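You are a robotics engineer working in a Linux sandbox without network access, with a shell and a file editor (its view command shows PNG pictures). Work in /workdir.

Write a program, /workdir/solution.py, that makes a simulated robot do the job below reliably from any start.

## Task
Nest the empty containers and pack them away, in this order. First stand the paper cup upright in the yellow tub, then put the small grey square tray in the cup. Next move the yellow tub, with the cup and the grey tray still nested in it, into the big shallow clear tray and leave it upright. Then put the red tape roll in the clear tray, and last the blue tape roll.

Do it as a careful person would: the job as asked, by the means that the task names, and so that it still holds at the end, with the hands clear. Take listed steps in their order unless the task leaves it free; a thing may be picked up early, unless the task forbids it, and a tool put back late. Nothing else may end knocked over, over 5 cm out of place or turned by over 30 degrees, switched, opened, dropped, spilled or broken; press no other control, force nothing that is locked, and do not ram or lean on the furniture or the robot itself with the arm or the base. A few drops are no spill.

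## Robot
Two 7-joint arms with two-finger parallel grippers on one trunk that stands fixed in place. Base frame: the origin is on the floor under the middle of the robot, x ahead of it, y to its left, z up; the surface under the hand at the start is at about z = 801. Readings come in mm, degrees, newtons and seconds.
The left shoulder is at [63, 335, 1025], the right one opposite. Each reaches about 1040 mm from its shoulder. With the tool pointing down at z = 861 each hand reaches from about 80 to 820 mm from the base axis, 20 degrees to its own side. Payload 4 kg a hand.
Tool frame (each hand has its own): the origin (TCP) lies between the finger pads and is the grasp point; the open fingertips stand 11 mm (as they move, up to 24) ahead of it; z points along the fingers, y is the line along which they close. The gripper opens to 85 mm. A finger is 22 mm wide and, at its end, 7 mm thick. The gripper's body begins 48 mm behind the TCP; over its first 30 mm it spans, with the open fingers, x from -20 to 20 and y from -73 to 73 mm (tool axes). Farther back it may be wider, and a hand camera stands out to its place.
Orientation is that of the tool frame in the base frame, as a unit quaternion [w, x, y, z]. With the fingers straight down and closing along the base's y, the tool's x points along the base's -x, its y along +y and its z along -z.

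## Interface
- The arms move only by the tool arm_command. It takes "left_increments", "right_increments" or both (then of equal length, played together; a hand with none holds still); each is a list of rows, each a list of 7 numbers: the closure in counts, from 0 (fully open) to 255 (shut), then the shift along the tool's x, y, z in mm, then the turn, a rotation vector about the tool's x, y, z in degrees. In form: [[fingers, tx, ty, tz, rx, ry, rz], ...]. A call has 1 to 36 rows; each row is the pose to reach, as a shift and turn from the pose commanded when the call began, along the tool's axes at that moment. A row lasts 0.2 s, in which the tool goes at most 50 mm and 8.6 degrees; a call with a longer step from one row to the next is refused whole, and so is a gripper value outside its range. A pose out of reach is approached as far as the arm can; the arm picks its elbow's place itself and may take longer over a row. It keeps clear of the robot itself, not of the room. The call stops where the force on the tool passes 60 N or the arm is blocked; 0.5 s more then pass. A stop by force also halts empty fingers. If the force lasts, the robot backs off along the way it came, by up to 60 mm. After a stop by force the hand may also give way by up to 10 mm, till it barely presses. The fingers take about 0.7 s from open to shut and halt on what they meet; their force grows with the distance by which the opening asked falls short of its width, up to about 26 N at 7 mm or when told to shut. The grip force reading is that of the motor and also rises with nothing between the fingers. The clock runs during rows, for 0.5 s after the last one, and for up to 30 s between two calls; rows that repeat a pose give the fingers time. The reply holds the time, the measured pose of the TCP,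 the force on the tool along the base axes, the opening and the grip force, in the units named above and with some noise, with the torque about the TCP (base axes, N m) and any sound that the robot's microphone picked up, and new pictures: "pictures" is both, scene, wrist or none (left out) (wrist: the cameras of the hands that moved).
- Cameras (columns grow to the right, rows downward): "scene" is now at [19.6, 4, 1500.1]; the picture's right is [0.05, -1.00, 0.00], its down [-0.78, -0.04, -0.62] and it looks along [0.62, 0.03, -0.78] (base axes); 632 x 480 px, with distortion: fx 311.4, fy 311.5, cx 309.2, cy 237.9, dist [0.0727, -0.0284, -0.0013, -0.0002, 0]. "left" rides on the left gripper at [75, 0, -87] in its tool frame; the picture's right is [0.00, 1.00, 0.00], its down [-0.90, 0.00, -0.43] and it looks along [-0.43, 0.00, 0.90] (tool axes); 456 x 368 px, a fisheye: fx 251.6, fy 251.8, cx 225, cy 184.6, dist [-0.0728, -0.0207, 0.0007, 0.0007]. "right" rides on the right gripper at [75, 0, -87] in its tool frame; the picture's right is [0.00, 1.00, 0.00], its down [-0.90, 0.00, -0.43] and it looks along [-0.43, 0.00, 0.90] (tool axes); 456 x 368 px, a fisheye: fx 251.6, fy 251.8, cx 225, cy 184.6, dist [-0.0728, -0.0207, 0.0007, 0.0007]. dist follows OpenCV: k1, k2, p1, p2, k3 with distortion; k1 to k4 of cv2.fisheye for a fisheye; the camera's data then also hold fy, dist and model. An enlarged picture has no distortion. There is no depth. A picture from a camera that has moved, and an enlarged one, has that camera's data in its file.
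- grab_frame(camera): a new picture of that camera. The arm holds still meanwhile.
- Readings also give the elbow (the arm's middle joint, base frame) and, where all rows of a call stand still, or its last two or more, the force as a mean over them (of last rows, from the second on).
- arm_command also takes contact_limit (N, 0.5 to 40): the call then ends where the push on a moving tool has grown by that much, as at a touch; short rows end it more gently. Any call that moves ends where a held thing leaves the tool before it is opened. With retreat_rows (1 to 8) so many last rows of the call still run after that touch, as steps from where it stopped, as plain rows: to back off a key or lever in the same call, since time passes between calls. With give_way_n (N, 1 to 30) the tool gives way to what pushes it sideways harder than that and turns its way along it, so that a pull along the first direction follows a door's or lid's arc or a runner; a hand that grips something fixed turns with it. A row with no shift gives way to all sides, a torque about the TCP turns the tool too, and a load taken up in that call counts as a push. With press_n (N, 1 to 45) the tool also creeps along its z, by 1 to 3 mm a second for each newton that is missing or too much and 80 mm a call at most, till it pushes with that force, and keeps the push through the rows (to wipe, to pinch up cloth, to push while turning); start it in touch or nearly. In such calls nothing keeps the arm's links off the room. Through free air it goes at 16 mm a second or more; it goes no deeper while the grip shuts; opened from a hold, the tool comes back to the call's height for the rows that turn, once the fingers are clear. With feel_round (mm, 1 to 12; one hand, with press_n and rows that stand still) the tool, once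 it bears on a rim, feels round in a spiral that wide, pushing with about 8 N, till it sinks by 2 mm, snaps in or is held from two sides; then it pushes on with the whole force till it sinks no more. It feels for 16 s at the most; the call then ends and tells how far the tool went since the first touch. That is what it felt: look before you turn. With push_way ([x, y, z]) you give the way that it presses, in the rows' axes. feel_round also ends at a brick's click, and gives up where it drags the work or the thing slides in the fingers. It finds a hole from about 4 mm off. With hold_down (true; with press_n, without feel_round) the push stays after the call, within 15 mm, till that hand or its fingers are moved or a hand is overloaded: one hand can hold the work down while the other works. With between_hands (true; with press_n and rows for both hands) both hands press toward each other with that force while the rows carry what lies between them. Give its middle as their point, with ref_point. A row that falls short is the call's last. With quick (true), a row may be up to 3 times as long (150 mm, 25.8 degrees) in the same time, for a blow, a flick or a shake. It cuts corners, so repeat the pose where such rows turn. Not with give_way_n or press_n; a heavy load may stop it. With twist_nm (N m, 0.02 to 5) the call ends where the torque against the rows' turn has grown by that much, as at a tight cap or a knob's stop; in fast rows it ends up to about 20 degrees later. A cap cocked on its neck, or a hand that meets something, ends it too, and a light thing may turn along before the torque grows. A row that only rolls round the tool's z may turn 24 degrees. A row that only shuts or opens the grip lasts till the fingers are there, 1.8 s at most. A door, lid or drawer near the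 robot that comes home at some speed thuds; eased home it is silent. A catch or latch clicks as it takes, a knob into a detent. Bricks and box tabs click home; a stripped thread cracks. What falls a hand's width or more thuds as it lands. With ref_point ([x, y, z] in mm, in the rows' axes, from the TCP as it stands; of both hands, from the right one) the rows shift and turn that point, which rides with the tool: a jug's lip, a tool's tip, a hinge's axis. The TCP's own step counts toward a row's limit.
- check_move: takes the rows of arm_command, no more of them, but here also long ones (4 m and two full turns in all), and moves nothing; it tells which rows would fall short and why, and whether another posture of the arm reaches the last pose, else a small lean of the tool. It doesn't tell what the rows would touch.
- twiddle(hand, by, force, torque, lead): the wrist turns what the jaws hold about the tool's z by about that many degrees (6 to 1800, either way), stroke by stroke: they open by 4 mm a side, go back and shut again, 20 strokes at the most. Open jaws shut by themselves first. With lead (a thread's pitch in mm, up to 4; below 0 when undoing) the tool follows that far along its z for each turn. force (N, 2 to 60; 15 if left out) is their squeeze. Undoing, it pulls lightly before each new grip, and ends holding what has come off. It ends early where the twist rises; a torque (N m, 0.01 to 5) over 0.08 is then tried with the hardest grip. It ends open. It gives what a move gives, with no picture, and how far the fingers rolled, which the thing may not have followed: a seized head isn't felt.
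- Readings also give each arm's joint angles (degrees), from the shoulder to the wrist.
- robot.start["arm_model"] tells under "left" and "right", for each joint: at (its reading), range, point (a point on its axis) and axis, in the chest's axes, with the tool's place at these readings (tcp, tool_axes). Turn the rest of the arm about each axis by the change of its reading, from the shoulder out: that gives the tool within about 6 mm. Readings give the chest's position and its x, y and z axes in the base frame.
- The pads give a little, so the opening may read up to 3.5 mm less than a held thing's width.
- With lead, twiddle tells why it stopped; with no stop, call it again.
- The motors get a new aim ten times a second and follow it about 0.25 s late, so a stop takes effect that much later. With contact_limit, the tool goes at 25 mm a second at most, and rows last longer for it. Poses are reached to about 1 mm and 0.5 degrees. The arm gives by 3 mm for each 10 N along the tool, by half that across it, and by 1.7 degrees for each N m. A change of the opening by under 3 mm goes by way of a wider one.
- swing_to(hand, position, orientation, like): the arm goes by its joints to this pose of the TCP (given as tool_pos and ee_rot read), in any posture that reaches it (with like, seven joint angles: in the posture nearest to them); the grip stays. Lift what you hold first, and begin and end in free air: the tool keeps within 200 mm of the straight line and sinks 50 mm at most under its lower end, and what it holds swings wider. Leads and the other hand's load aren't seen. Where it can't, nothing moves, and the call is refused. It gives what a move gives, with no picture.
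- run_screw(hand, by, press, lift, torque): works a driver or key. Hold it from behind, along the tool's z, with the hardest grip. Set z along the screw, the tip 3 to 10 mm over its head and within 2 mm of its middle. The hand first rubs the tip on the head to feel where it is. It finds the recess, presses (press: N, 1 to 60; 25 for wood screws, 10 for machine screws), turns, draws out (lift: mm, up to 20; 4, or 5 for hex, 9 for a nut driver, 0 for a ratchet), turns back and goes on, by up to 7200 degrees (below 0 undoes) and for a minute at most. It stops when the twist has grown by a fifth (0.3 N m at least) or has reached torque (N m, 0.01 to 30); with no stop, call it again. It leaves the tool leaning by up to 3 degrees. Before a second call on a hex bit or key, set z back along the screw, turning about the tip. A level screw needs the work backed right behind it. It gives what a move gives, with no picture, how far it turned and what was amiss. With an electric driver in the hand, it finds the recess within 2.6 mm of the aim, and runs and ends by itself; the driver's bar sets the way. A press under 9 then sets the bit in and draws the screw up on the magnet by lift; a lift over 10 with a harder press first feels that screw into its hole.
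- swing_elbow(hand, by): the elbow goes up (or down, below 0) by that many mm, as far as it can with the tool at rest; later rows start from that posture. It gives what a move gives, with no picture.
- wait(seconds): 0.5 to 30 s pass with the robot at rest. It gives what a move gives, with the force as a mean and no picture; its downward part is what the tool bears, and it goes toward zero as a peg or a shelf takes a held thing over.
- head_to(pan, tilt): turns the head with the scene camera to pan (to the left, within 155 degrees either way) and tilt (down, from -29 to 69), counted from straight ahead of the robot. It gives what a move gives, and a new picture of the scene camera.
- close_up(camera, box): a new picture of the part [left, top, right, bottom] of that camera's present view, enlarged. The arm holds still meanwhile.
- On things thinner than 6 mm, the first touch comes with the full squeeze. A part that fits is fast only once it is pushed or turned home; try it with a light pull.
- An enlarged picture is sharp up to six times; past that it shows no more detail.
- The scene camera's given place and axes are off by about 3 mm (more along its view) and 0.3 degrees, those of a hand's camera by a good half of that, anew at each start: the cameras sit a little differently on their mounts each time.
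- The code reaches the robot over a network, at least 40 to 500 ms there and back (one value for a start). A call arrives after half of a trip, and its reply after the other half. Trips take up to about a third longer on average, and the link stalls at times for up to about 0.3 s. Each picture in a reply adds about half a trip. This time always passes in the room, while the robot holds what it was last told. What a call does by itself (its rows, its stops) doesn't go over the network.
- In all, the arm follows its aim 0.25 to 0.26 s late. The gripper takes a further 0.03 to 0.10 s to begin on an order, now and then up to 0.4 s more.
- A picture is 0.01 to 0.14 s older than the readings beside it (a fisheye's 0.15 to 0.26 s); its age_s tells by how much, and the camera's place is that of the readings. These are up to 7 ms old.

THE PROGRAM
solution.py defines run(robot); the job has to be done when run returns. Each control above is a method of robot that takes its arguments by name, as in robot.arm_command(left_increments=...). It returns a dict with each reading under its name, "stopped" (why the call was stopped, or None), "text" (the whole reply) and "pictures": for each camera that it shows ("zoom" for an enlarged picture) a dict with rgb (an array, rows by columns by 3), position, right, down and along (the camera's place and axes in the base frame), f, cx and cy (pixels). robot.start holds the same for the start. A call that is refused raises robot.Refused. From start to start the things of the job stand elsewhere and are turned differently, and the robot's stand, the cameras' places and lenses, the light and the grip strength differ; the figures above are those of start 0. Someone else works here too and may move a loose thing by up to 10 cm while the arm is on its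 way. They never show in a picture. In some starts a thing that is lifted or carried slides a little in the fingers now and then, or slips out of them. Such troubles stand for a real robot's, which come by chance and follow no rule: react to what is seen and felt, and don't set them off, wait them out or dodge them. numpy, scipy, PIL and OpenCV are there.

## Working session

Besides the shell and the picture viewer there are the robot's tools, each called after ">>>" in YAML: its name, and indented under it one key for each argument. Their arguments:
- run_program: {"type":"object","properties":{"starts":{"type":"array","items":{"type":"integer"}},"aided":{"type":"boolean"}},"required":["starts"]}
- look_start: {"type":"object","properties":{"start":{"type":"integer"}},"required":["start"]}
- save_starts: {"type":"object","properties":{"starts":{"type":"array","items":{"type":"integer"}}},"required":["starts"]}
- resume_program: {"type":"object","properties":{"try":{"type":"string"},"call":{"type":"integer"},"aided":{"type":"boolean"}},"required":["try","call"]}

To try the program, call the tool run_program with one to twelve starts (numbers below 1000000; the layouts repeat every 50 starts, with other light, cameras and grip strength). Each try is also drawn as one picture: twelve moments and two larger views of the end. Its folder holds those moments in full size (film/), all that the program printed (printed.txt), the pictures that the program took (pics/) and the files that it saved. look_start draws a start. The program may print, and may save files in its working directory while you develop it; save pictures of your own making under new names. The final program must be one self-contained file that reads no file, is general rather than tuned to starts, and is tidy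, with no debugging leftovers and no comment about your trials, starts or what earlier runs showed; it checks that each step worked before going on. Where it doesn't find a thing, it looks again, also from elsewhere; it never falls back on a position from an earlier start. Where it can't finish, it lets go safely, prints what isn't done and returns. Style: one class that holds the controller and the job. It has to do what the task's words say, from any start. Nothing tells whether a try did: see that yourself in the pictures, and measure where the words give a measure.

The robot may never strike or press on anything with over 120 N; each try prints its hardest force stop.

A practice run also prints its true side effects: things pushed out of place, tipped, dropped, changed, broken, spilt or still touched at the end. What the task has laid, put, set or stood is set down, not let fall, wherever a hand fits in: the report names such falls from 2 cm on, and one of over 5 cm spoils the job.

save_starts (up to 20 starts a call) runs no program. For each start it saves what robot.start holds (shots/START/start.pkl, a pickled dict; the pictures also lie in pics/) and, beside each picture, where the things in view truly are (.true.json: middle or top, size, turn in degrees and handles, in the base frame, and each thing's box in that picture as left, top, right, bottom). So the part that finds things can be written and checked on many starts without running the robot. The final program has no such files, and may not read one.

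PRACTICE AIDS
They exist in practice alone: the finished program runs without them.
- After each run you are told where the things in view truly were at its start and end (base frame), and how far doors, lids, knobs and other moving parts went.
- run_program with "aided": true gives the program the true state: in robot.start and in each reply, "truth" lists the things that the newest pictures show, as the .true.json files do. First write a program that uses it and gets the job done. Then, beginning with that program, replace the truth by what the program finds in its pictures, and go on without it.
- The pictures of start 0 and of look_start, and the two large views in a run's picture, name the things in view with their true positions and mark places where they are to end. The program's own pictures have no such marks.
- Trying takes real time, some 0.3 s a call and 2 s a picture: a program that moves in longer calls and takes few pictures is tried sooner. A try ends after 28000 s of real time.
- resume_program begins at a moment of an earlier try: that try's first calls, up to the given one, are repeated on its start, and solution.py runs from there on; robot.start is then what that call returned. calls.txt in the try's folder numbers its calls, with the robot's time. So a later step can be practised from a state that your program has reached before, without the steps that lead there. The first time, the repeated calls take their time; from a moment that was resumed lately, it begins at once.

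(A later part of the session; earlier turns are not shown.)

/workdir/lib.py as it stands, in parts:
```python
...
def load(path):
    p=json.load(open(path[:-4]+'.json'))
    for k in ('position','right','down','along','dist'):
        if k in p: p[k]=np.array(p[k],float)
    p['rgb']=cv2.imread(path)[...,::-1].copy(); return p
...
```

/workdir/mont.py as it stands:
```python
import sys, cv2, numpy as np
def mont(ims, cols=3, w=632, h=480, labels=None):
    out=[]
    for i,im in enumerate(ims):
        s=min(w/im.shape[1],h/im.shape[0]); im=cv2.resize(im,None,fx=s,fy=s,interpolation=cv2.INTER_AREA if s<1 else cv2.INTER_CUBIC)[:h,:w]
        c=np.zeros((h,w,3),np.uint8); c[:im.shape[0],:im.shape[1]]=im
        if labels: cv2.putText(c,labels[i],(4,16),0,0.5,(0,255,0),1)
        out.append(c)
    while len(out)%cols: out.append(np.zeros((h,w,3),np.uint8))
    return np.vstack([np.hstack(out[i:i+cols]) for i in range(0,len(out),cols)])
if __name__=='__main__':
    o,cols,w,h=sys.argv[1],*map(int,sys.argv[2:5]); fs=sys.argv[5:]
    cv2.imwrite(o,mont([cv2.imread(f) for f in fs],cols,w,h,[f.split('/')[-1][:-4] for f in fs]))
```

View /workdir/tmp/m0.png

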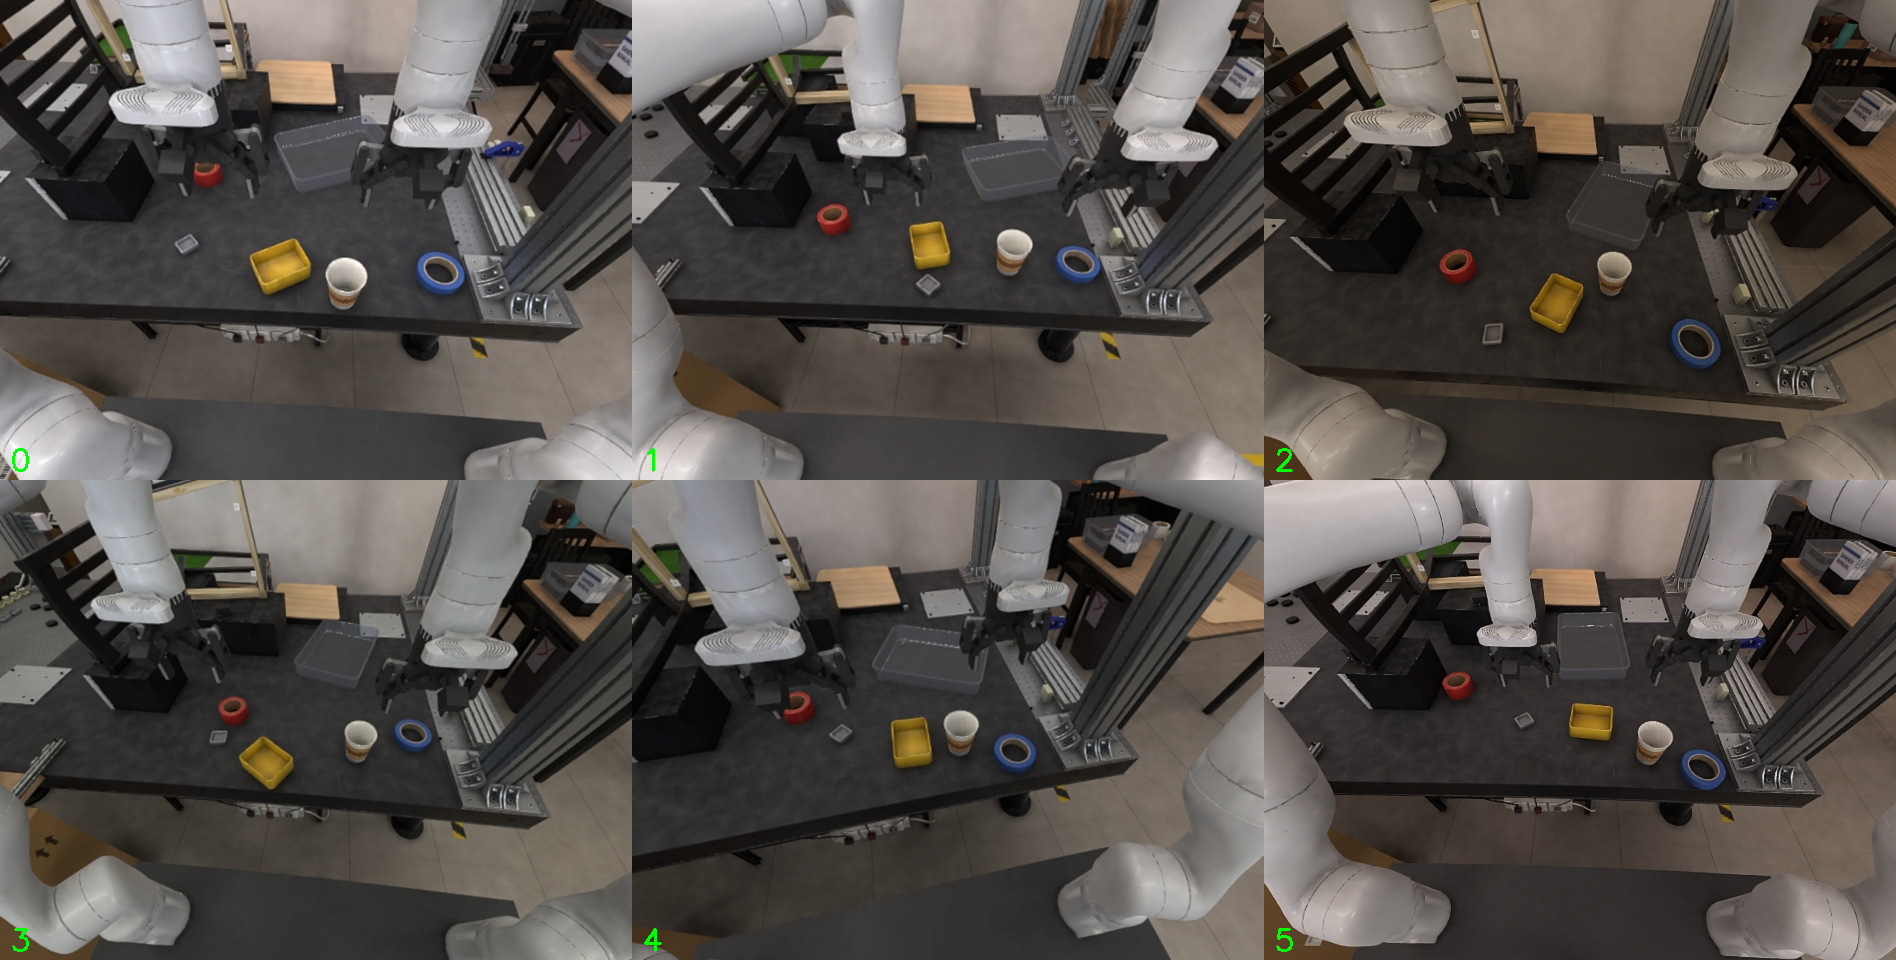

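```bash
cd /workdir && ls runs/005_start0 runs/005_start0/pics | head -100; cat runs/005_start0/printed.txt | cut -c1-260 | head -120
```

```text
runs/005_start0:
calls.txt
film
film.png
pics
printed.txt
solution.py

runs/005_start0/pics:
000_left.json
000_left.png
000_right.json
000_right.png
000_scene.json
000_scene.png
005_right.json
005_right.png
005_scene.json
005_scene.png
008_right.json
008_right.png
008_scene.json
008_scene.png
010_right.json
010_right.png
011_right.json
011_right.png
011_scene.json
011_scene.png
012_right.json
012_right.png
012_scene.json
012_scene.png
014_right.json
014_right.png
014_scene.json
014_scene.png
015_right.json
015_right.png
016_right.json
016_right.png
016_scene.json
016_scene.png
021_left.json
021_left.png
021_scene.json
021_scene.png
023_left.json
023_left.png
024_left.json
024_left.png
024_scene.json
024_scene.png
025_left.json
025_left.png
025_scene.json
025_scene.png
027_left.json
027_left.png
027_scene.json
027_scene.png
028_left.json
028_left.png
029_left.json
029_left.png
029_scene.json
029_scene.png
032_left.json
032_left.png
032_scene.json
032_scene.png
034_left.json
034_left.png
035_left.json
035_left.png
035_scene.json
035_scene.png
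036_left.json
036_left.png
036_scene.json
036_scene.png
038_left.json
038_left.png
038_scene.json
038_scene.png
039_left.json
039_left.png
040_left.json
040_left.png
040_scene.json
040_scene.png
044_left.json
044_left.png
044_scene.json
044_scene.png
046_left.json
046_left.png
047_left.json
047_left.png
047_scene.json
 left [ 349.6  450.6 1179.7] err [-0.4  0.6 -0.3] 0.3 el [60.9, 336.2, 1449.1] w 85.2 0.1 F [0.5, -0.3, -0.4] None 3.3 {}
 left [ 350.   449.7 1180.1] err [ 0.  -0.3  0.1] 0.3 el [62.1, 334.0, 1445.8] w 85.2 0.0 F [0.1, 0.3, 0.6] None 6.6 {}
 right [ 239.1 -299.9 1200.5] err [-0.9  0.1  0.5] 0.3 el [-53.5, -377.6, 1427.7] w 85.4 0.1 F [-0.3, 0.1, -0.7] None 9.9 {}
 right [ 239.9 -300.1 1199.9] err [-0.1 -0.1 -0.1] 0.3 el [-60.0, -327.7, 1426.3] w 85.4 0.0 F [-0.1, -0.4, -0.5] None 13.3 {}
       {'name': 'paper cup', 'centre': [391.0, -54.0, 858.0], 'size': [90.0, 88.0, 112.0], 'yaw': 94.0, 'tilt': 0, 'foot_top_z': [801.0, 914.0]}
       {'name': 'bracket tray', 'centre': [532.0, 377.0, 809.0], 'size': [46.0, 50.0, 16.0], 'yaw': 44.0, 'tilt': 0, 'foot_top_z': [801.0, 817.0]}
       {'name': 'yellow parts tub', 'centre': [460.0, 106.0, 829.0], 'size': [130.0, 100.0, 55.0], 'yaw': -61.0, 'tilt': 0, 'foot_top_z': [801.0, 856.0]}
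       {'name': 'tape roll', 'centre': [820.0, 390.0, 825.0], 'size': [90.0, 86.0, 48.0], 'yaw': 71.0, 'tilt': 0, 'foot_top_z': [801.0, 849.0]}
       {'name': 'clear top tray', 'centre': [946.0, -34.0, 832.0], 'size': [370.0, 260.0, 62.0], 'yaw': 113.0, 'tilt': 0, 'foot_top_z': [801.0, 863.0]}
       {'name': 'masking tape', 'centre': [472.0, -302.0, 814.0], 'size': [112.0, 112.0, 25.0], 'yaw': 129.0, 'tilt': 0, 'foot_top_z': [801.0, 826.0]}
above right [ 417.7  -87.9 1047.4] err [-0.5 -1.5  2.4] 0.2 el [195.3, -303.1, 1420.2] w 40.5 0.0 F [-0.5, -0.2, -0.3] None 17.0 {}
elbow [195.3, -303.1, 1420.2] None 18.2 [-0.5 -1.5  2.5] {'right hand out of reach, approached as far as the arm can': 'row 1'}
hover right [420.3 -86.2 964.9] err [ 2.1  0.2 -0.1] 0.1 el [225.2, -293.7, 1410.0] w 40.5 0.1 F [0.6, -0.5, -0.8] None 20.3 {}
down right [418.  -86.4 914.9] err [-0.2 -0.  -0.1] 0.2 el [246.7, -287.7, 1399.1] w 40.5 0.0 F [0.1, 0.1, 0.2] None 23.6 {}
close right [417.9 -86.6 915.4] err [-0.3 -0.2  0.4] 0.2 el [246.7, -287.7, 1399.1] w 4.5 22.4 F [-0.5, -0.5, 1.1] None 25.1 {'left_mean force': [-0.2, -0.16, 0.27], 'right_mean force': [-0.34, -0.16, 0.47]}
       {'name': 'paper cup', 'centre': [391.0, -55.0, 858.0], 'size': [90.0, 88.0, 112.0], 'yaw': 94.0, 'tilt': 0, 'foot_top_z': [801.0, 914.0]}
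lift right [419.3 -86.  989.6] err [ 1.1  0.4 -0.4] 0.1 el [216.4, -296.4, 1411.6] w 4.5 23.1 F [0.9, 0.6, 0.0] None 27.0 {}
       {'name': 'paper cup', 'centre': [392.0, -54.0, 932.0], 'size': [90.0, 88.0, 112.0], 'yaw': 94.0, 'tilt': 1, 'foot_top_z': [875.0, 989.0]}
carry right [490.   76.9 988. ] err [ 0.1  0.8 -2. ] 0.1 el [308.6, -184.4, 1329.3] w 4.5 22.9 F [-0.6, -0.1, -0.4] None 29.7 {}
       {'name': 'paper cup', 'centre': [460.0, 106.0, 930.0], 'size': [90.0, 88.0, 112.0], 'yaw': 100.0, 'tilt': 1, 'foot_top_z': [873.0, 987.0]}
 right [490.9  76.9 957.1] err [ 1.   0.8 -1.9] 0.1 el [319.1, -184.1, 1324.9] w 4.5 22.5 F [-0.1, 0.0, 0.2] None 31.4 {}
set right [490.3  76.2 919.7] err [0.4 0.1 8.7] 0.1 el [325.5, -183.9, 1317.3] w 4.5 22.4 F [-0.4, -0.9, 1.1] stopped in row 16 (right hand): the force on the tool changed by as much as was asked; the commanded pose now lies on the row's line, as far along as 
       {'name': 'paper cup', 'centre': [460.0, 106.0, 862.0], 'size': [90.0, 88.0, 112.0], 'yaw': 100.0, 'tilt': 0, 'foot_top_z': [805.0, 918.0]}
open right [490.3  76.2 919.5] err [ 0.   0.  -0.2] 0.0 el [325.5, -183.9, 1317.3] w 19.8 0.0 F [-0.5, 0.0, -1.0] None 37.2 {'left_mean force': [0.16, 0.06, 0.18], 'right_mean force': [0.09, -0.13, 0.24]}
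       {'name': 'paper cup', 'centre': [460.0, 106.0, 862.0], 'size': [90.0, 88.0, 112.0], 'yaw': 99.0, 'tilt': 0, 'foot_top_z': [805.0, 918.0]}
up right [ 488.9   76.8 1029.3] err [-1.4  0.6 -0.4] 0.1 el [305.6, -185.5, 1332.7] w 19.8 0.1 F [-0.6, 1.0, 0.2] None 39.5 {}
 right [ 240.2 -301.2 1197.8] err [ 0.2 -1.2 -2.2] 0.4 el [-62.6, -347.3, 1425.2] w 19.8 0.0 F [-0.4, 0.6, -0.2] None 43.2 {}
above left [517.8 362.5 960.9] err [ 0.4 -0.4 -0.1] 0.2 el [238.9, 321.2, 1405.4] w 24.8 0.0 F [-0.8, 0.3, -0.4] None 46.3 {}
elbow [238.9, 321.2, 1405.4] None 47.5 [ 0.4 -0.4 -0.2] {'left hand out of reach, approached as far as the arm can': 'row 1'}
hover left [515.7 362.3 880. ] err [-1.7 -0.6 -1. ] 0.2 el [274.1, 325.1, 1386.3] w 24.4 0.0 F [-0.6, -0.2, 0.7] None 49.6 {}
       {'name': 'taped riser block', 'centre': [702.0, 662.0, 881.0], 'size': [200.0, 185.0, 160.0], 'yaw': -90.0, 'tilt': 0, 'foot_top_z': [801.0, 961.0]}
       {'name': 'short stop block', 'centre': [685.0, 738.0, 980.0], 'size': [34.0, 40.0, 38.0], 'yaw': -110.0, 'tilt': 0, 'foot_top_z': [961.0, 999.0]}
down left [515.2 361.8 830.7] err [-2.2 -1.1 -0.3] 0.3 el [303.0, 320.5, 1368.1] w 24.4 0.1 F [-0.4, 0.1, 0.0] None 52.9 {}
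close left [515.5 361.7 831.2] err [-1.9 -1.2  0.2] 0.1 el [303.4, 318.7, 1368.8] w 6.0 24.1 F [0.0, -0.6, 0.2] None 54.4 {'left_mean force': [0.28, -0.16, 0.12], 'right_mean force': [-0.11, 0.31, 0.13]}
       {'name': 'bracket tray', 'centre': [530.0, 375.0, 810.0], 'size': [46.0, 50.0, 16.0], 'yaw': 44.0, 'tilt': 0, 'foot_top_z': [801.0, 818.0]}
       {'name': 'red mains lead', 'centre': [510.0, 250.0, 408.0], 'corners': [[549.0, 260.0, 568.0], [549.0, 260.0, 568.0], [497.0, 244.0, 241.0], [497.0, 244.0, 249.0]], 'top_z': 568.0}
       {'name': 'black mains lead', 'centre': [493.0, 446.0, 401.0], 'corners': [[549.0, 530.0, 568.0], [501.0, 518.0, 516.0], [496.0, 332.0, 256.0], [496.0, 332.0, 256.0]], 'top_z': 568.0}
lift left [517.3 362.4 982.4] err [-0.1 -0.5  1.4] 0.2 el [229.7, 321.0, 1407.9] w 6.0 24.4 F [0.0, -0.1, -0.7] None 56.9 {}
       {'name': 'bracket tray', 'centre': [532.0, 376.0, 961.0], 'size': [46.0, 50.0, 16.0], 'yaw': 44.0, 'tilt': 0, 'foot_top_z': [953.0, 969.0]}
carry left [452.2  93.9 985.7] err [-0.8 -0.   0.5] 0.4 el [219.5, 257.7, 1405.7] w 6.0 24.5 F [-0.3, -0.6, -0.7] None 60.2 {}
       {'name': 'bracket tray', 'centre': [460.0, 105.0, 959.0], 'size': [46.0, 50.0, 16.0], 'yaw': 60.0, 'tilt': 15, 'foot_top_z': [946.0, 973.0]}
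 left [451.8  93.3 936.7] err [-1.2 -0.6  2.2] 0.4 el [239.4, 249.6, 1396.8] w 6.0 24.6 F [1.0, 0.2, 0.7] None 62.1 {}
set left [452.   93.6 895.4] err [-1.  -0.3  8.9] 0.4 el [258.7, 241.4, 1382.0] w 6.0 25.6 F [-0.9, 0.8, 0.5] stopped in row 15 (left hand): the force on the tool changed by as much as was asked; the commanded pose now lies on the row's line, as far along as t
       {'name': 'paper cup', 'centre': [459.0, 105.0, 862.0], 'size': [90.0, 88.0, 112.0], 'yaw': 99.0, 'tilt': 0, 'foot_top_z': [805.0, 918.0]}
       {'name': 'bracket tray', 'centre': [459.0, 105.0, 869.0], 'size': [46.0, 50.0, 16.0], 'yaw': 60.0, 'tilt': 15, 'foot_top_z': [855.0, 883.0]}
open left [451.2  93.4 895.5] err [-0.8 -0.2  0.1] 0.0 el [256.6, 242.1, 1385.0] w 10.1 0.1 F [0.3, 0.1, 0.3] None 67.8 {'left_mean force': [-0.27, -0.05, 0.12], 'right_mean force': [-0.11, 0.11, 0.04]}
       {'name': 'bracket tray', 'centre': [459.0, 105.0, 869.0], 'size': [46.0, 50.0, 16.0], 'yaw': 60.0, 'tilt': 15, 'foot_top_z': [856.0, 883.0]}
up left [ 450.7   93.7 1006. ] err [-1.3  0.1  0.6] 0.2 el [210.8, 259.4, 1410.6] w 10.1 0.0 F [0.3, 0.7, 0.3] None 70.1 {}
       {'name': 'paper cup', 'centre': [459.0, 103.0, 862.0], 'size': [90.0, 88.0, 112.0], 'yaw': 99.0, 'tilt': 0, 'foot_top_z': [805.0, 918.0]}
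       {'name': 'bracket tray', 'centre': [459.0, 104.0, 869.0], 'size': [46.0, 50.0, 16.0], 'yaw': 60.0, 'tilt': 15, 'foot_top_z': [856.0, 883.0]}
above left [396.2 119.1 989.6] err [-0.2 -1.5  0.9] 0.3 el [77.0, 332.3, 1446.0] w 19.9 0.0 F [-1.0, 0.5, 0.3] None 72.8 {}
elbow [77.0, 332.3, 1446.0] None 74.1 [-0.  -1.5  0.5] {'left hand out of reach, approached as far as the arm can': 'row 1'}
hover left [395.9 120.6 909. ] err [-0.5 -0.   0.3] 0.4 el [163.2, 344.4, 1431.5] w 19.9 0.4 F [0.2, 0.6, -0.2] None 75.6 {}
       {'name': 'paper cup', 'centre': [462.0, 102.0, 861.0], 'size': [90.0, 88.0, 112.0], 'yaw': 101.0, 'tilt': 0, 'foot_top_z': [805.0, 918.0]}
       {'name': 'bracket tray', 'centre': [462.0, 103.0, 869.0], 'size': [46.0, 50.0, 16.0], 'yaw': 62.0, 'tilt': 15, 'foot_top_z': [855.0, 883.0]}
down left [396.9 119.5 859. ] err [ 0.5 -1.1  0.3] 0.3 el [229.1, 333.9, 1409.7] w 19.9 0.1 F [0.5, 0.2, 0.0] None 78.9 {}
close left [397.1 119.6 859.4] err [ 0.7 -1.   0.7] 0.3 el [228.0, 333.8, 1410.9] w 2.7 20.9 F [1.0, -0.3, -0.7] None 80.5 {'left_mean force': [0.4, -0.02, 0.12], 'right_mean force': [-0.03, 0.06, 0.16]}
       {'name': 'paper cup', 'centre': [462.0, 101.0, 862.0], 'size': [90.0, 88.0, 112.0], 'yaw': 100.0, 'tilt': 0, 'foot_top_z': [805.0, 918.0]}
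       {'name': 'bracket tray', 'centre': [463.0, 102.0, 870.0], 'size': [46.0, 50.0, 16.0], 'yaw': 61.0, 'tilt': 15, 'foot_top_z': [856.0, 883.0]}
       {'name': 'yellow parts tub', 'centre': [460.0, 106.0, 829.0], 'size': [130.0, 100.0, 55.0], 'yaw': -61.0, 'tilt': 0, 'foot_top_z': [801.0, 857.0]}
lift left [396.1 118.7 944.1] err [-0.3 -1.9  0.4] 0.4 el [120.9, 333.6, 1438.9] w 2.7 20.8 F [-0.1, 0.0, -0.8] None 82.6 {}
       {'name': 'paper cup', 'centre': [462.0, 100.0, 946.0], 'size': [90.0, 88.0, 112.0], 'yaw': 100.0, 'tilt': 0, 'foot_top_z': [890.0, 1003.0]}
       {'name': 'bracket tray', 'centre': [462.0, 101.0, 954.0], 'size': [46.0, 50.0, 16.0], 'yaw': 61.0, 'tilt': 15, 'foot_top_z': [941.0, 968.0]}
       {'name': 'yellow parts tub', 'centre': [459.0, 105.0, 914.0], 'size': [130.0, 100.0, 55.0], 'yaw': -61.0, 'tilt': 0, 'foot_top_z': [886.0, 941.0]}
carry left [825.   -5.  942.8] err [-17.4   4.   -0.9] 3.2 el [400.4, 104.0, 1126.7] w 2.7 21.2 F [0.9, -0.4, -0.4] None 87.9 {'left hand out of reach, approached as far as the arm can': 'row 16 (row 16: joint 4 at its end (1 is at the shoulder); short by 18.0
       {'name': 'paper cup', 'centre': [860.0, 55.0, 945.0], 'size': [90.0, 88.0, 112.0], 'yaw': 175.0, 'tilt': 1, 'foot_top_z': [889.0, 1002.0]}
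       {'name': 'bracket tray', 'centre': [860.0, 56.0, 953.0], 'size': [46.0, 50.0, 16.0], 'yaw': 137.0, 'tilt': 15, 'foot_top_z': [939.0, 967.0]}
       {'name': 'yellow parts tub', 'centre': [849.0, 55.0, 913.0], 'size': [130.0, 100.0, 55.0], 'yaw': 20.0, 'tilt': 1, 'foot_top_z': [884.0, 941.0]}
 left [825.2  -5.6 903.1] err [-17.2   3.4   0.4] 3.2 el [373.5, 70.3, 1129.4] w 2.7 21.0 F [0.3, -0.4, -0.6] None 89.8 {}
set left [825.4  -5.5 863.4] err [-17.    3.5   8.7] 3.1 el [369.9, 59.9, 1118.1] w 2.7 21.1 F [0.2, 0.2, 0.3] stopped in row 17 (left hand): the force on the tool changed by as much as was asked; the commanded pose now lies on the row's line, as far along as 
       {'name': 'paper cup', 'centre': [860.0, 55.0, 866.0], 'size': [90.0, 88.0, 112.0], 'yaw': 176.0, 'tilt': 0, 'foot_top_z': [810.0, 923.0]}
       {'name': 'bracket tray', 'centre': [860.0, 55.0, 874.0], 'size': [46.0, 50.0, 16.0], 'yaw': 137.0, 'tilt': 14, 'foot_top_z': [860.0, 887.0]}
       {'name': 'yellow parts tub', 'centre': [849.0, 55.0, 833.0], 'size': [130.0, 100.0, 55.0], 'yaw': 20.0, 'tilt': 0, 'foot_top_z': [805.0, 861.0]}
open left [825.4  -5.5 863.3] err [ 0.   0.  -0.1] 0.1 el [369.9, 59.9, 1118.1] w 18.1 0.0 F [0.8, 0.2, 0.4] None 95.8 {'left_mean force': [0.16, 0.04, 0.34], 'right_mean force': [0.01, 0.24, -0.22]}
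       {'name': 'paper cup', 'centre': [860.0, 55.0, 866.0], 'size': [90.0, 88.0, 112.0], 'yaw': 176.0, 'tilt': 0, 'foot_top_z': [809.0, 922.0]}
       {'name': 'bracket tray', 'centre': [860.0, 55.0, 873.0], 'size': [46.0, 50.0, 16.0], 'yaw': 137.0, 'tilt': 14, 'foot_top_z': [860.0, 887.0]}
       {'name': 'yellow parts tub', 'centre': [849.0, 55.0, 833.0], 'size': [130.0, 100.0, 55.0], 'yaw': 20.0, 'tilt': 0, 'foot_top_z': [805.0, 860.0]}
up left [823.8  -4.7 954.1] err [ -1.6   0.8 -19.3] 0.4 el [400.2, 105.3, 1134.9] w 18.1 0.1 F [-0.2, -0.7, 0.3] None 98.5 {'left hand out of reach, approached as far as the arm can': 'row 6 (row 6: joint 4 at its end (1 is at the shoulder); short by 19.0 mm a
       {'name': 'paper cup', 'centre': [861.0, 55.0, 866.0], 'size': [90.0, 88.0, 112.0], 'yaw': 176.0, 'tilt': 0, 'foot_top_z': [809.0, 922.0]}
       {'name': 'bracket tray', 'centre': [860.0, 56.0, 873.0], 'size': [46.0, 50.0, 16.0], 'yaw': 137.0, 'tilt': 14, 'foot_top_z': [860.0, 887.0]}
above left [817.5 354.4 960.2] err [  0.5  -0.2 -21.8] 0.5 el [334.9, 277.0, 1338.1] w 45.1 0.0 F [-1.3, -0.1, -1.1] None 103.2 {}
elbow [332.7, 298.7, 1343.2] None 105.2 [  0.8  -0.1 -21.3] {'left hand out of reach, approached as far as the arm can': 'row 1'}
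hover left [818.3 355.7 880. ] err [  1.3   1.1 -22. ] 0.6 el [366.7, 324.3, 1312.2] w 45.1 0.0 F [-0.2, -1.0, -0.3] None 107.2 {}
       {'name': 'long stop block', 'centre': [1022.0, 442.0, 979.0], 'size': [54.0, 36.0, 36.0], 'yaw': -76.0, 'tilt': 0, 'foot_top_z': [961.0, 997.0]}
       {'name': 'long riser block', 'centre': [1112.0, 416.0, 881.0], 'size': [376.0, 270.0, 160.0], 'yaw': -90.0, 'tilt': 0, 'foot_top_z': [801.0, 961.0]}
down left [819.5 355.6 843.4] err [ 2.5  1.  -8.6] 0.6 el [384.7, 331.1, 1295.0] w 45.1 0.2 F [0.6, -0.2, 0.2] stopped in row 2 (left hand): the force on the tool changed by as much as was asked; the commanded pose now lies on the row's line, as far along as t
close left [815.8 354.4 852.9] err [-1.2 -0.2  0.9] 0.5 el [381.9, 330.0, 1298.0] w 20.2 25.2 F [-2.0, -0.2, 1.6] None 112.1 {}
       {'name': 'tape roll', 'centre': [819.0, 389.0, 826.0], 'size': [90.0, 86.0, 48.0], 'yaw': 71.0, 'tilt': 0, 'foot_top_z': [801.0, 850.0]}
lift left [816.3 356.1 937.4] err [-0.7  1.5  0.4] 0.3 el [342.8, 311.3, 1336.4] w 20.2 25.5 F [0.4, -0.3, -2.1] None 114.0 {}
       {'name': 'tape roll', 'centre': [819.0, 391.0, 910.0], 'size': [90.0, 86.0, 48.0], 'yaw': 71.0, 'tilt': 0, 'foot_top_z': [886.0, 934.0]}
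carry left [863.3 -80.5 939. ] err [0.3 2.  2. ] 0.3 el [406.3, 181.8, 1214.3] w 20.2 25.7 F [-0.1, 0.0, -1.3] None 118.5 {}
       {'name': 'paper cup', 'centre': [917.0, -132.0, 869.0], 'size': [90.0, 88.0, 112.0], 'yaw': -157.0, 'tilt': 7, 'foot_top_z': [807.0, 930.0]}
       {'name': 'bracket tray', 'centre': [917.0, -133.0, 876.0], 'size': [46.0, 50.0, 16.0], 'yaw': 163.0, 'tilt': 12, 'foot_top_z': [862.0, 890.0]}
       {'name': 'yellow parts tub', 'centre': [917.0, -120.0, 833.0], 'size': [130.0, 100.0, 55.0], 'yaw': 23.0, 'tilt': 0, 'foot_top_z': [805.0, 860.0]}
       {'name': 'tape roll', 'centre': [888.0, -57.0, 912.0], 'size': [90.0, 86.0, 48.0], 'yaw': 29.0, 'tilt': 1, 'foot_top_z': [887.0, 936.0]}
 left [862.9 -80.8 911.7] err [-0.1  1.7 15.7] 0.9 el [409.2, 181.9, 1203.3] w 20.2 25.7 F [-1.8, 0.3, 9.3] None 120.4 {}
set left [862.5 -81.1 911.8] err [-0.5  1.4 63.8] 0.4 el [409.7, 180.5, 1203.4] w 20.2 25.7 F [0.1, 0.5, 0.8] stopped in row 3 (left hand): the force on the tool changed by as much as was asked; the commanded pose now lies on the row's line, as far along as th
       {'name': 'paper cup', 'centre': [917.0, -133.0, 868.0], 'size': [90.0, 88.0, 112.0], 'yaw': -157.0, 'tilt': 6, 'foot_top_z': [807.0, 930.0]}
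       {'name': 'bracket tray', 'centre': [917.0, -134.0, 876.0], 'size': [46.0, 50.0, 16.0], 'yaw': 163.0, 'tilt': 12, 'foot_top_z': [861.0, 890.0]}
       {'name': 'yellow parts tub', 'centre': [918.0, -120.0, 833.0], 'size': [130.0, 100.0, 55.0], 'yaw': 23.0, 'tilt': 0, 'foot_top_z': [805.0, 860.0]}
       {'name': 'tape roll', 'centre': [888.0, -57.0, 884.0], 'size': [90.0, 86.0, 48.0], 'yaw': 29.0, 'tilt': 0, 'foot_top_z': [860.0, 909.0]}
open left [861.9 -80.8 911.3] err [-0.6  0.3 -0.5] 0.2 el [412.2, 184.2, 1204.7] w 35.2 0.1 F [0.2, 0.3, 1.0] None 123.6 {'left_mean force': [-0.01, 0.54, 0.18], 'right_mean force': [-0.12, -0.03, -0.29]}
       {'name': 'paper cup', 'centre': [946.0, -178.0, 866.0], 'size': [90.0, 88.0, 112.0], 'yaw': -145.0, 'tilt': 0, 'foot_top_z': [809.0, 922.0]}
       {'name': 'bracket tray', 'centre': [946.0, -178.0, 873.0], 'size': [46.0, 50.0, 16.0], 'yaw': 176.0, 'tilt': 14, 'foot_top_z': [860.0, 886.0]}
       {'name': 'yellow parts tub', 'centre': [947.0, -165.0, 833.0], 'size': [130.0, 100.0, 55.0], 'yaw': 32.0, 'tilt': 0, 'foot_top_z': [805.0, 860.0]}
       {'name': 'tape roll', 'centre': [894.0, -95.0, 848.0], 'size': [90.0, 86.0, 48.0], 'yaw': 21.0, 'tilt': 90, 'foot_top_z': [805.0, 891.0]}
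up left [ 862.6  -81.5 1019.9] err [ 0.1 -0.4 -1.9] 0.2 el [401.7, 178.6, 1216.5] w 35.2 0.1 F [0.4, -0.2, -0.6] None 125.9 {}
 left [ 350.1  449.  1181.7] err [ 0.1 -1.   1.7] 0.3 el [57.4, 334.8, 1447.6] w 35.2 0.1 F [0.1, 0.6, 0.0] None 130.8 {}
above right [ 459.7 -257.2  960.8] err [ 2.2  0.7 -3. ] 0.4 el [87.5, -330.8, 1445.5] w 44.7 0.1 F [-0.5, 0.6, -1.0] None 133.4 {}
elbow [83.2, -331.7, 1444.2] None 134.6 [ 2.3  0.6 -2.5] {'right hand out of reach, approached as far as the arm can': 'row 1'}
hover right [ 459.6 -256.9  879.6] err [ 2.1  1.  -4.2] 0.3 el [174.2, -311.3, 1428.8] w 44.7 0.0 F [-0.2, -0.1, -0.3] None 135.9 {}
       {'name': 'long spacer block', 'centre': [670.0, -575.0, 825.0], 'size': [20.0, 40.0, 50.0], 'yaw': -90.0, 'tilt': 0, 'foot_top_z': [800.0, 850.0]}
down right [ 458.5 -258.9  830.4] err [ 1.  -1.  -3.4] 0.2 el [235.0, -298.4, 1405.9] w 44.7 0.1 F [0.2, 0.9, -0.2] None 139.2 {}
close right [ 458.7 -258.6  830.9] err [ 1.2 -0.7 -2.9] 0.2 el [237.0, -297.5, 1404.9] w 20.7 25.5 F [-0.2, 0.9, 0.8] None 140.7 {'left_mean force': [0.25, -0.07, 0.07], 'right_mean force': [-0.05, 0.44, 0.27]}
       {'name': 'masking tape', 'centre': [473.0, -302.0, 814.0], 'size': [112.0, 112.0, 25.0], 'yaw': 129.0, 'tilt': 0, 'foot_top_z': [801.0, 827.0]}
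lift right [ 458.8 -257.9  916.8] err [ 1.3 -0.  -2. ] 0.2 el [127.9, -326.5, 1440.3] w 20.7 25.5 F [-1.2, 0.0, -0.8] None 142.6 {}
       {'name': 'masking tape', 'centre': [473.0, -302.0, 900.0], 'size': [112.0, 112.0, 25.0], 'yaw': 129.0, 'tilt': 0, 'foot_top_z': [887.0, 913.0]}
carry right [ 906.4 -113.9  916.9] err [-31.2  -7.2  -1.9] 0.5 el [456.7, -228.4, 1130.0] w 20.7 25.9 F [0.3, 0.0, 0.4] None 147.9 {'right hand out of reach, approached as far as the arm can': 'row 16 (row 16: joint 4 at its end (1 is at the shoulder); short b
       {'name': 'paper cup', 'centre': [1018.0, -148.0, 866.0], 'size': [90.0, 88.0, 112.0], 'yaw': -163.0, 'tilt': 1, 'foot_top_z': [809.0, 923.0]}
       {'name': 'bracket tray', 'centre': [1018.0, -147.0, 873.0], 'size': [46.0, 50.0, 16.0], 'yaw': 158.0, 'tilt': 13, 'foot_top_z': [860.0, 886.0]}
```

```bash
cd /workdir && d=runs/005_start0/pics; python3 mont.py tmp/a.png 4 456 368 $d/005_right.png $d/008_right.png $d/011_right.png $d/012_right.png $d/021_left.png $d/024_left.png $d/025_left.png $d/029_left.png $d/032_left.png $d/035_left.png $d/036_left.png $d/040_left.png $d/044_left.png $d/047_left.png $d/0{55,58}_right.png; ls $d | tail -40 | grep png; cat $d/021_left.json; python3 -c "
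import pickle
s=pickle.load(open('shots/0/start.pkl','rb'))
print(s.keys()); print(s['arm_model']); print({k:v for k,v in s['pictures']['left'].items() if k!='rgb'})"
```

```text
048_scene.png
050_left.png
050_scene.png
051_left.png
052_left.png
052_scene.png
057_right.png
057_scene.png
059_right.png
060_right.png
060_scene.png
061_right.png
061_scene.png
063_right.png
063_scene.png
064_right.png
065_right.png
065_scene.png
066_right.png
066_scene.png
{"position": [568.4, 309.9, 967.2], "right": [-0.7196, -0.6944, 0.0041], "down": [-0.6252, 0.6505, 0.4313], "along": [-0.3021, 0.3078, -0.9022], "f": 251.6, "cx": 225.0, "cy": 184.6, "fy": 251.8, "dist": [-0.0728, -0.0207, 0.0007, 0.0007], "model": "fisheye", "age_s": 0.229}dict_keys(['stopped', 'text', 'time_s', 'left_tool_pos', 'left_ee_rot', 'left_ft_force', 'left_wrist_torque', 'left_gripper_width', 'left_grasp_force', 'left_joint angles', 'left_elbow', 'right_tool_pos', 'right_ee_rot', 'right_ft_force', 'right_wrist_torque', 'right_gripper_width', 'right_grasp_force', 'right_joint angles', 'right_elbow', 'chest position', 'chest axes', 'head pan, tilt', 'pictures', 'arm_model'])
{'left': {'at': [32.16, 3.79, 0.43, 73.71, -0.03, 102.5, 148.27], 'range': [[-175.0, 175.0], [-126.0, 126.0], [-175.0, 175.0], [2.0, 145.0], [-175.0, 175.0], [-117.0, 117.0], [-175.0, 175.0]], 'point': [[60.0, 330.0, -128.4], [62.9, 334.5, 0.0], [78.0, 332.5, 209.9], [86.4, 319.7, 419.8], [256.1, 207.3, 465.0], [344.0, 152.7, 487.9], [343.9, 152.6, 320.4]], 'axis': [[0.0, 0.0, -1.0], [0.5323, 0.8465, 0.0], [0.0559, -0.0352, 0.9978], [0.526, 0.8505, 0.0005], [0.8303, -0.5136, 0.2165], [0.5261, 0.8504, 0.0], [0.0, 0.0, -1.0]], 'slides': [False, False, False, False, False, False, False], 'tcp': [343.9, 152.5, 178.4], 'tool_axes': [[-1.0, 0.0002,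 0.0], [0.0002, 1.0, 0.0], [0.0, 0.0, -1.0]]}, 'right': {'at': [36.09, 8.83, -0.5, 72.77, 0.08, 98.39, 143.41], 'range': [[-175.0, 175.0], [-126.0, 126.0], [-175.0, 175.0], [2.0, 145.0], [-175.0, 175.0], [-117.0, 117.0], [-175.0, 175.0]], 'point': [[60.0, -330.0, -128.4], [63.2, -334.3, 0.0], [93.0, -320.5, 207.9], [115.3, -296.3, 415.8], [277.1, -168.3, 446.2], [361.2, -105.8, 461.7], [361.1, -105.6, 294.2]], 'axis': [[0.0, 0.0, 1.0], [-0.589, 0.8081, 0.0], [-0.1241, -0.0904, -0.9881], [-0.596, 0.803, 0.0014], [-0.7945, -0.5894, -0.146], [-0.5958, 0.8031, 0.0001], [0.0, -0.0001, 1.0]], 'slides': [False, False, False, False, False, False, False], 'tcp': [361.1, -105.6, 152.2], 'tool_axes': [[-1.0, 0.0003, 0.0], [0.0003, 1.0, 0.0001], [0.0, 0.0001, -1.0]]}}
{'position': array([ 269.3,  154. , 1291. ]), 'right': array([ 1.7e-03,  1.0e+00, -4.0e-04]), 'down': array([ 0.9025, -0.0014,  0.4306]), 'along': array([ 0.4306, -0.0011, -0.9025]), 'f': 251.6, 'cx': 225.0, 'cy': 184.6, 'fy': 251.8, 'dist': array([-0.0728, -0.0207,  0.0007,  0.0007]), 'model': 'fisheye', 'age_s': 0.247}[ WARN:0@0.067] global loadsave.cpp:275 findDecoder imread_('runs/005_start0/pics/055_right.png'): can't open/read file: check file path/integrity
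[ WARN:0@0.068] global loadsave.cpp:275 findDecoder imread_('runs/005_start0/pics/058_right.png'): can't open/read file: check file path/integrity
Traceback (most recent call last):
  File "/workdir/mont.py", line 13, in <module>
    cv2.imwrite(o,mont([cv2.imread(f) for f in fs],cols,w,h,[f.split('/')[-1][:-4] for f in fs]))
                  ~~~~^^^^^^^^^^^^^^^^^^^^^^^^^^^^^^^^^^^^^^^^^^^^^^^^^^^^^^^^^^^^^^^^^^^^^^^^^^
  File "/workdir/mont.py", line 5, in mont
    s=min(w/im.shape[1],h/im.shape[0]); im=cv2.resize(im,None,fx=s,fy=s,interpolation=cv2.INTER_AREA if s<1 else cv2.INTER_CUBIC)[:h,:w]
            ^^^^^^^^
AttributeError: 'NoneType' object has no attribute 'shape'
```

View /workdir/tmp/a.png

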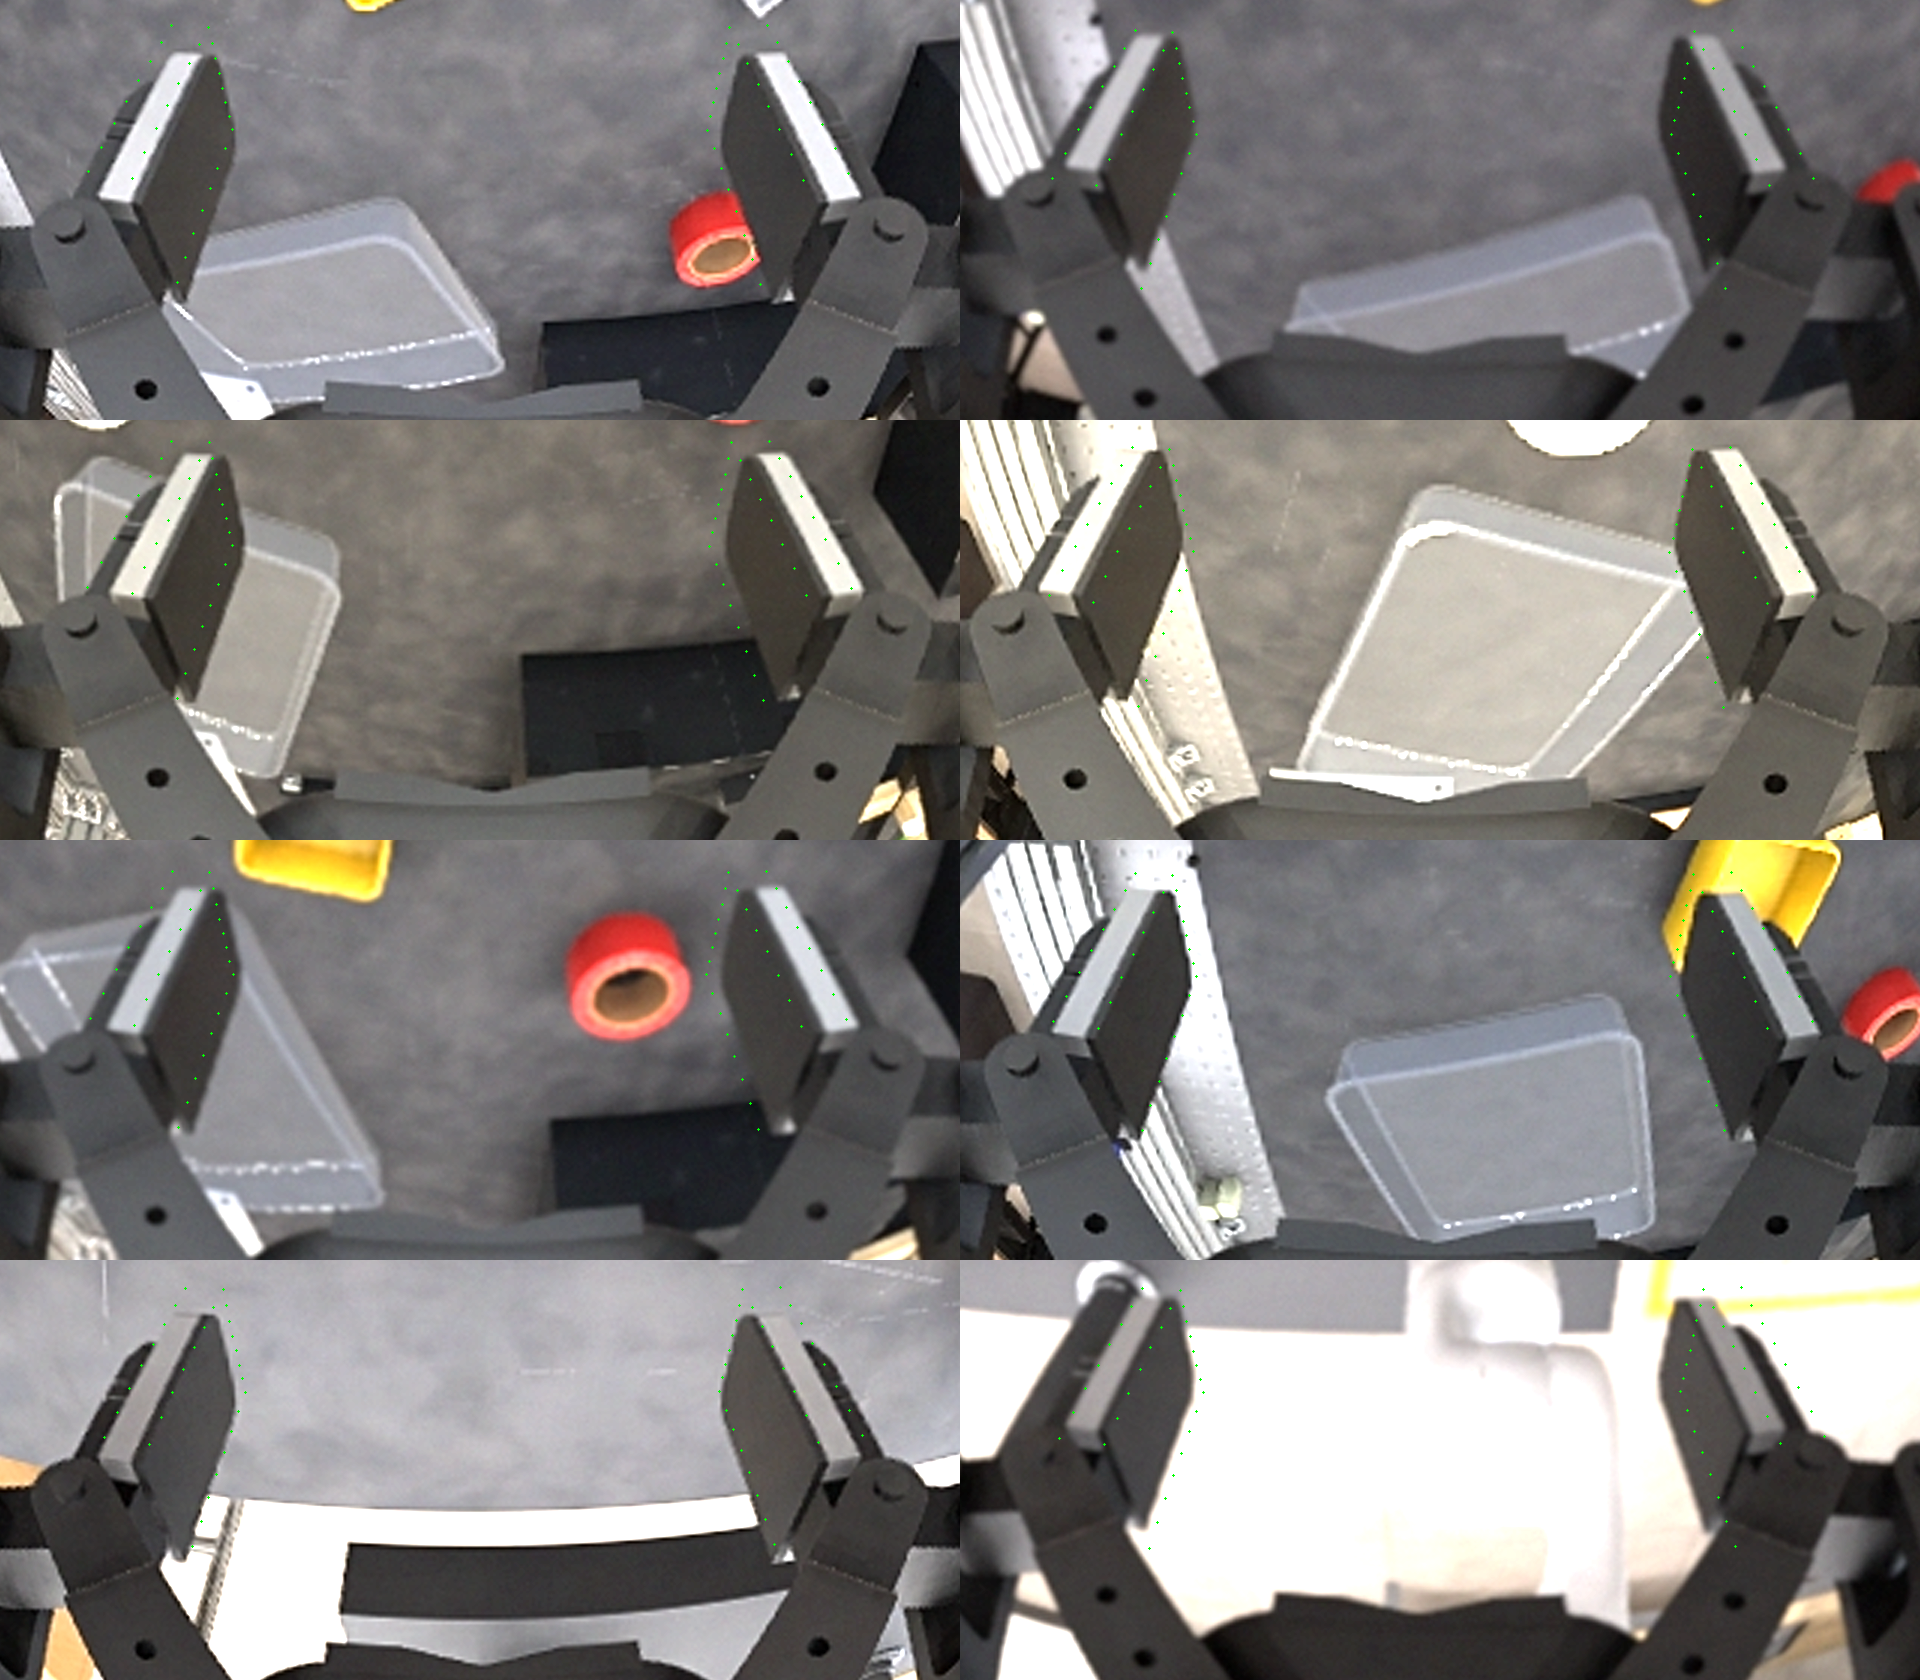

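```bash
cd /workdir && d=runs/005_start0/pics; python3 mont.py tmp/a.png 4 456 368 $d/005_right.png $d/008_right.png $d/011_right.png $d/012_right.png $d/021_left.png $d/024_left.png $d/025_left.png $d/029_left.png $d/032_left.png $d/035_left.png $d/036_left.png $d/040_left.png $d/044_left.png $d/047_left.png $d/057_right.png $d/005_scene.png
```

```text
(no output)
```

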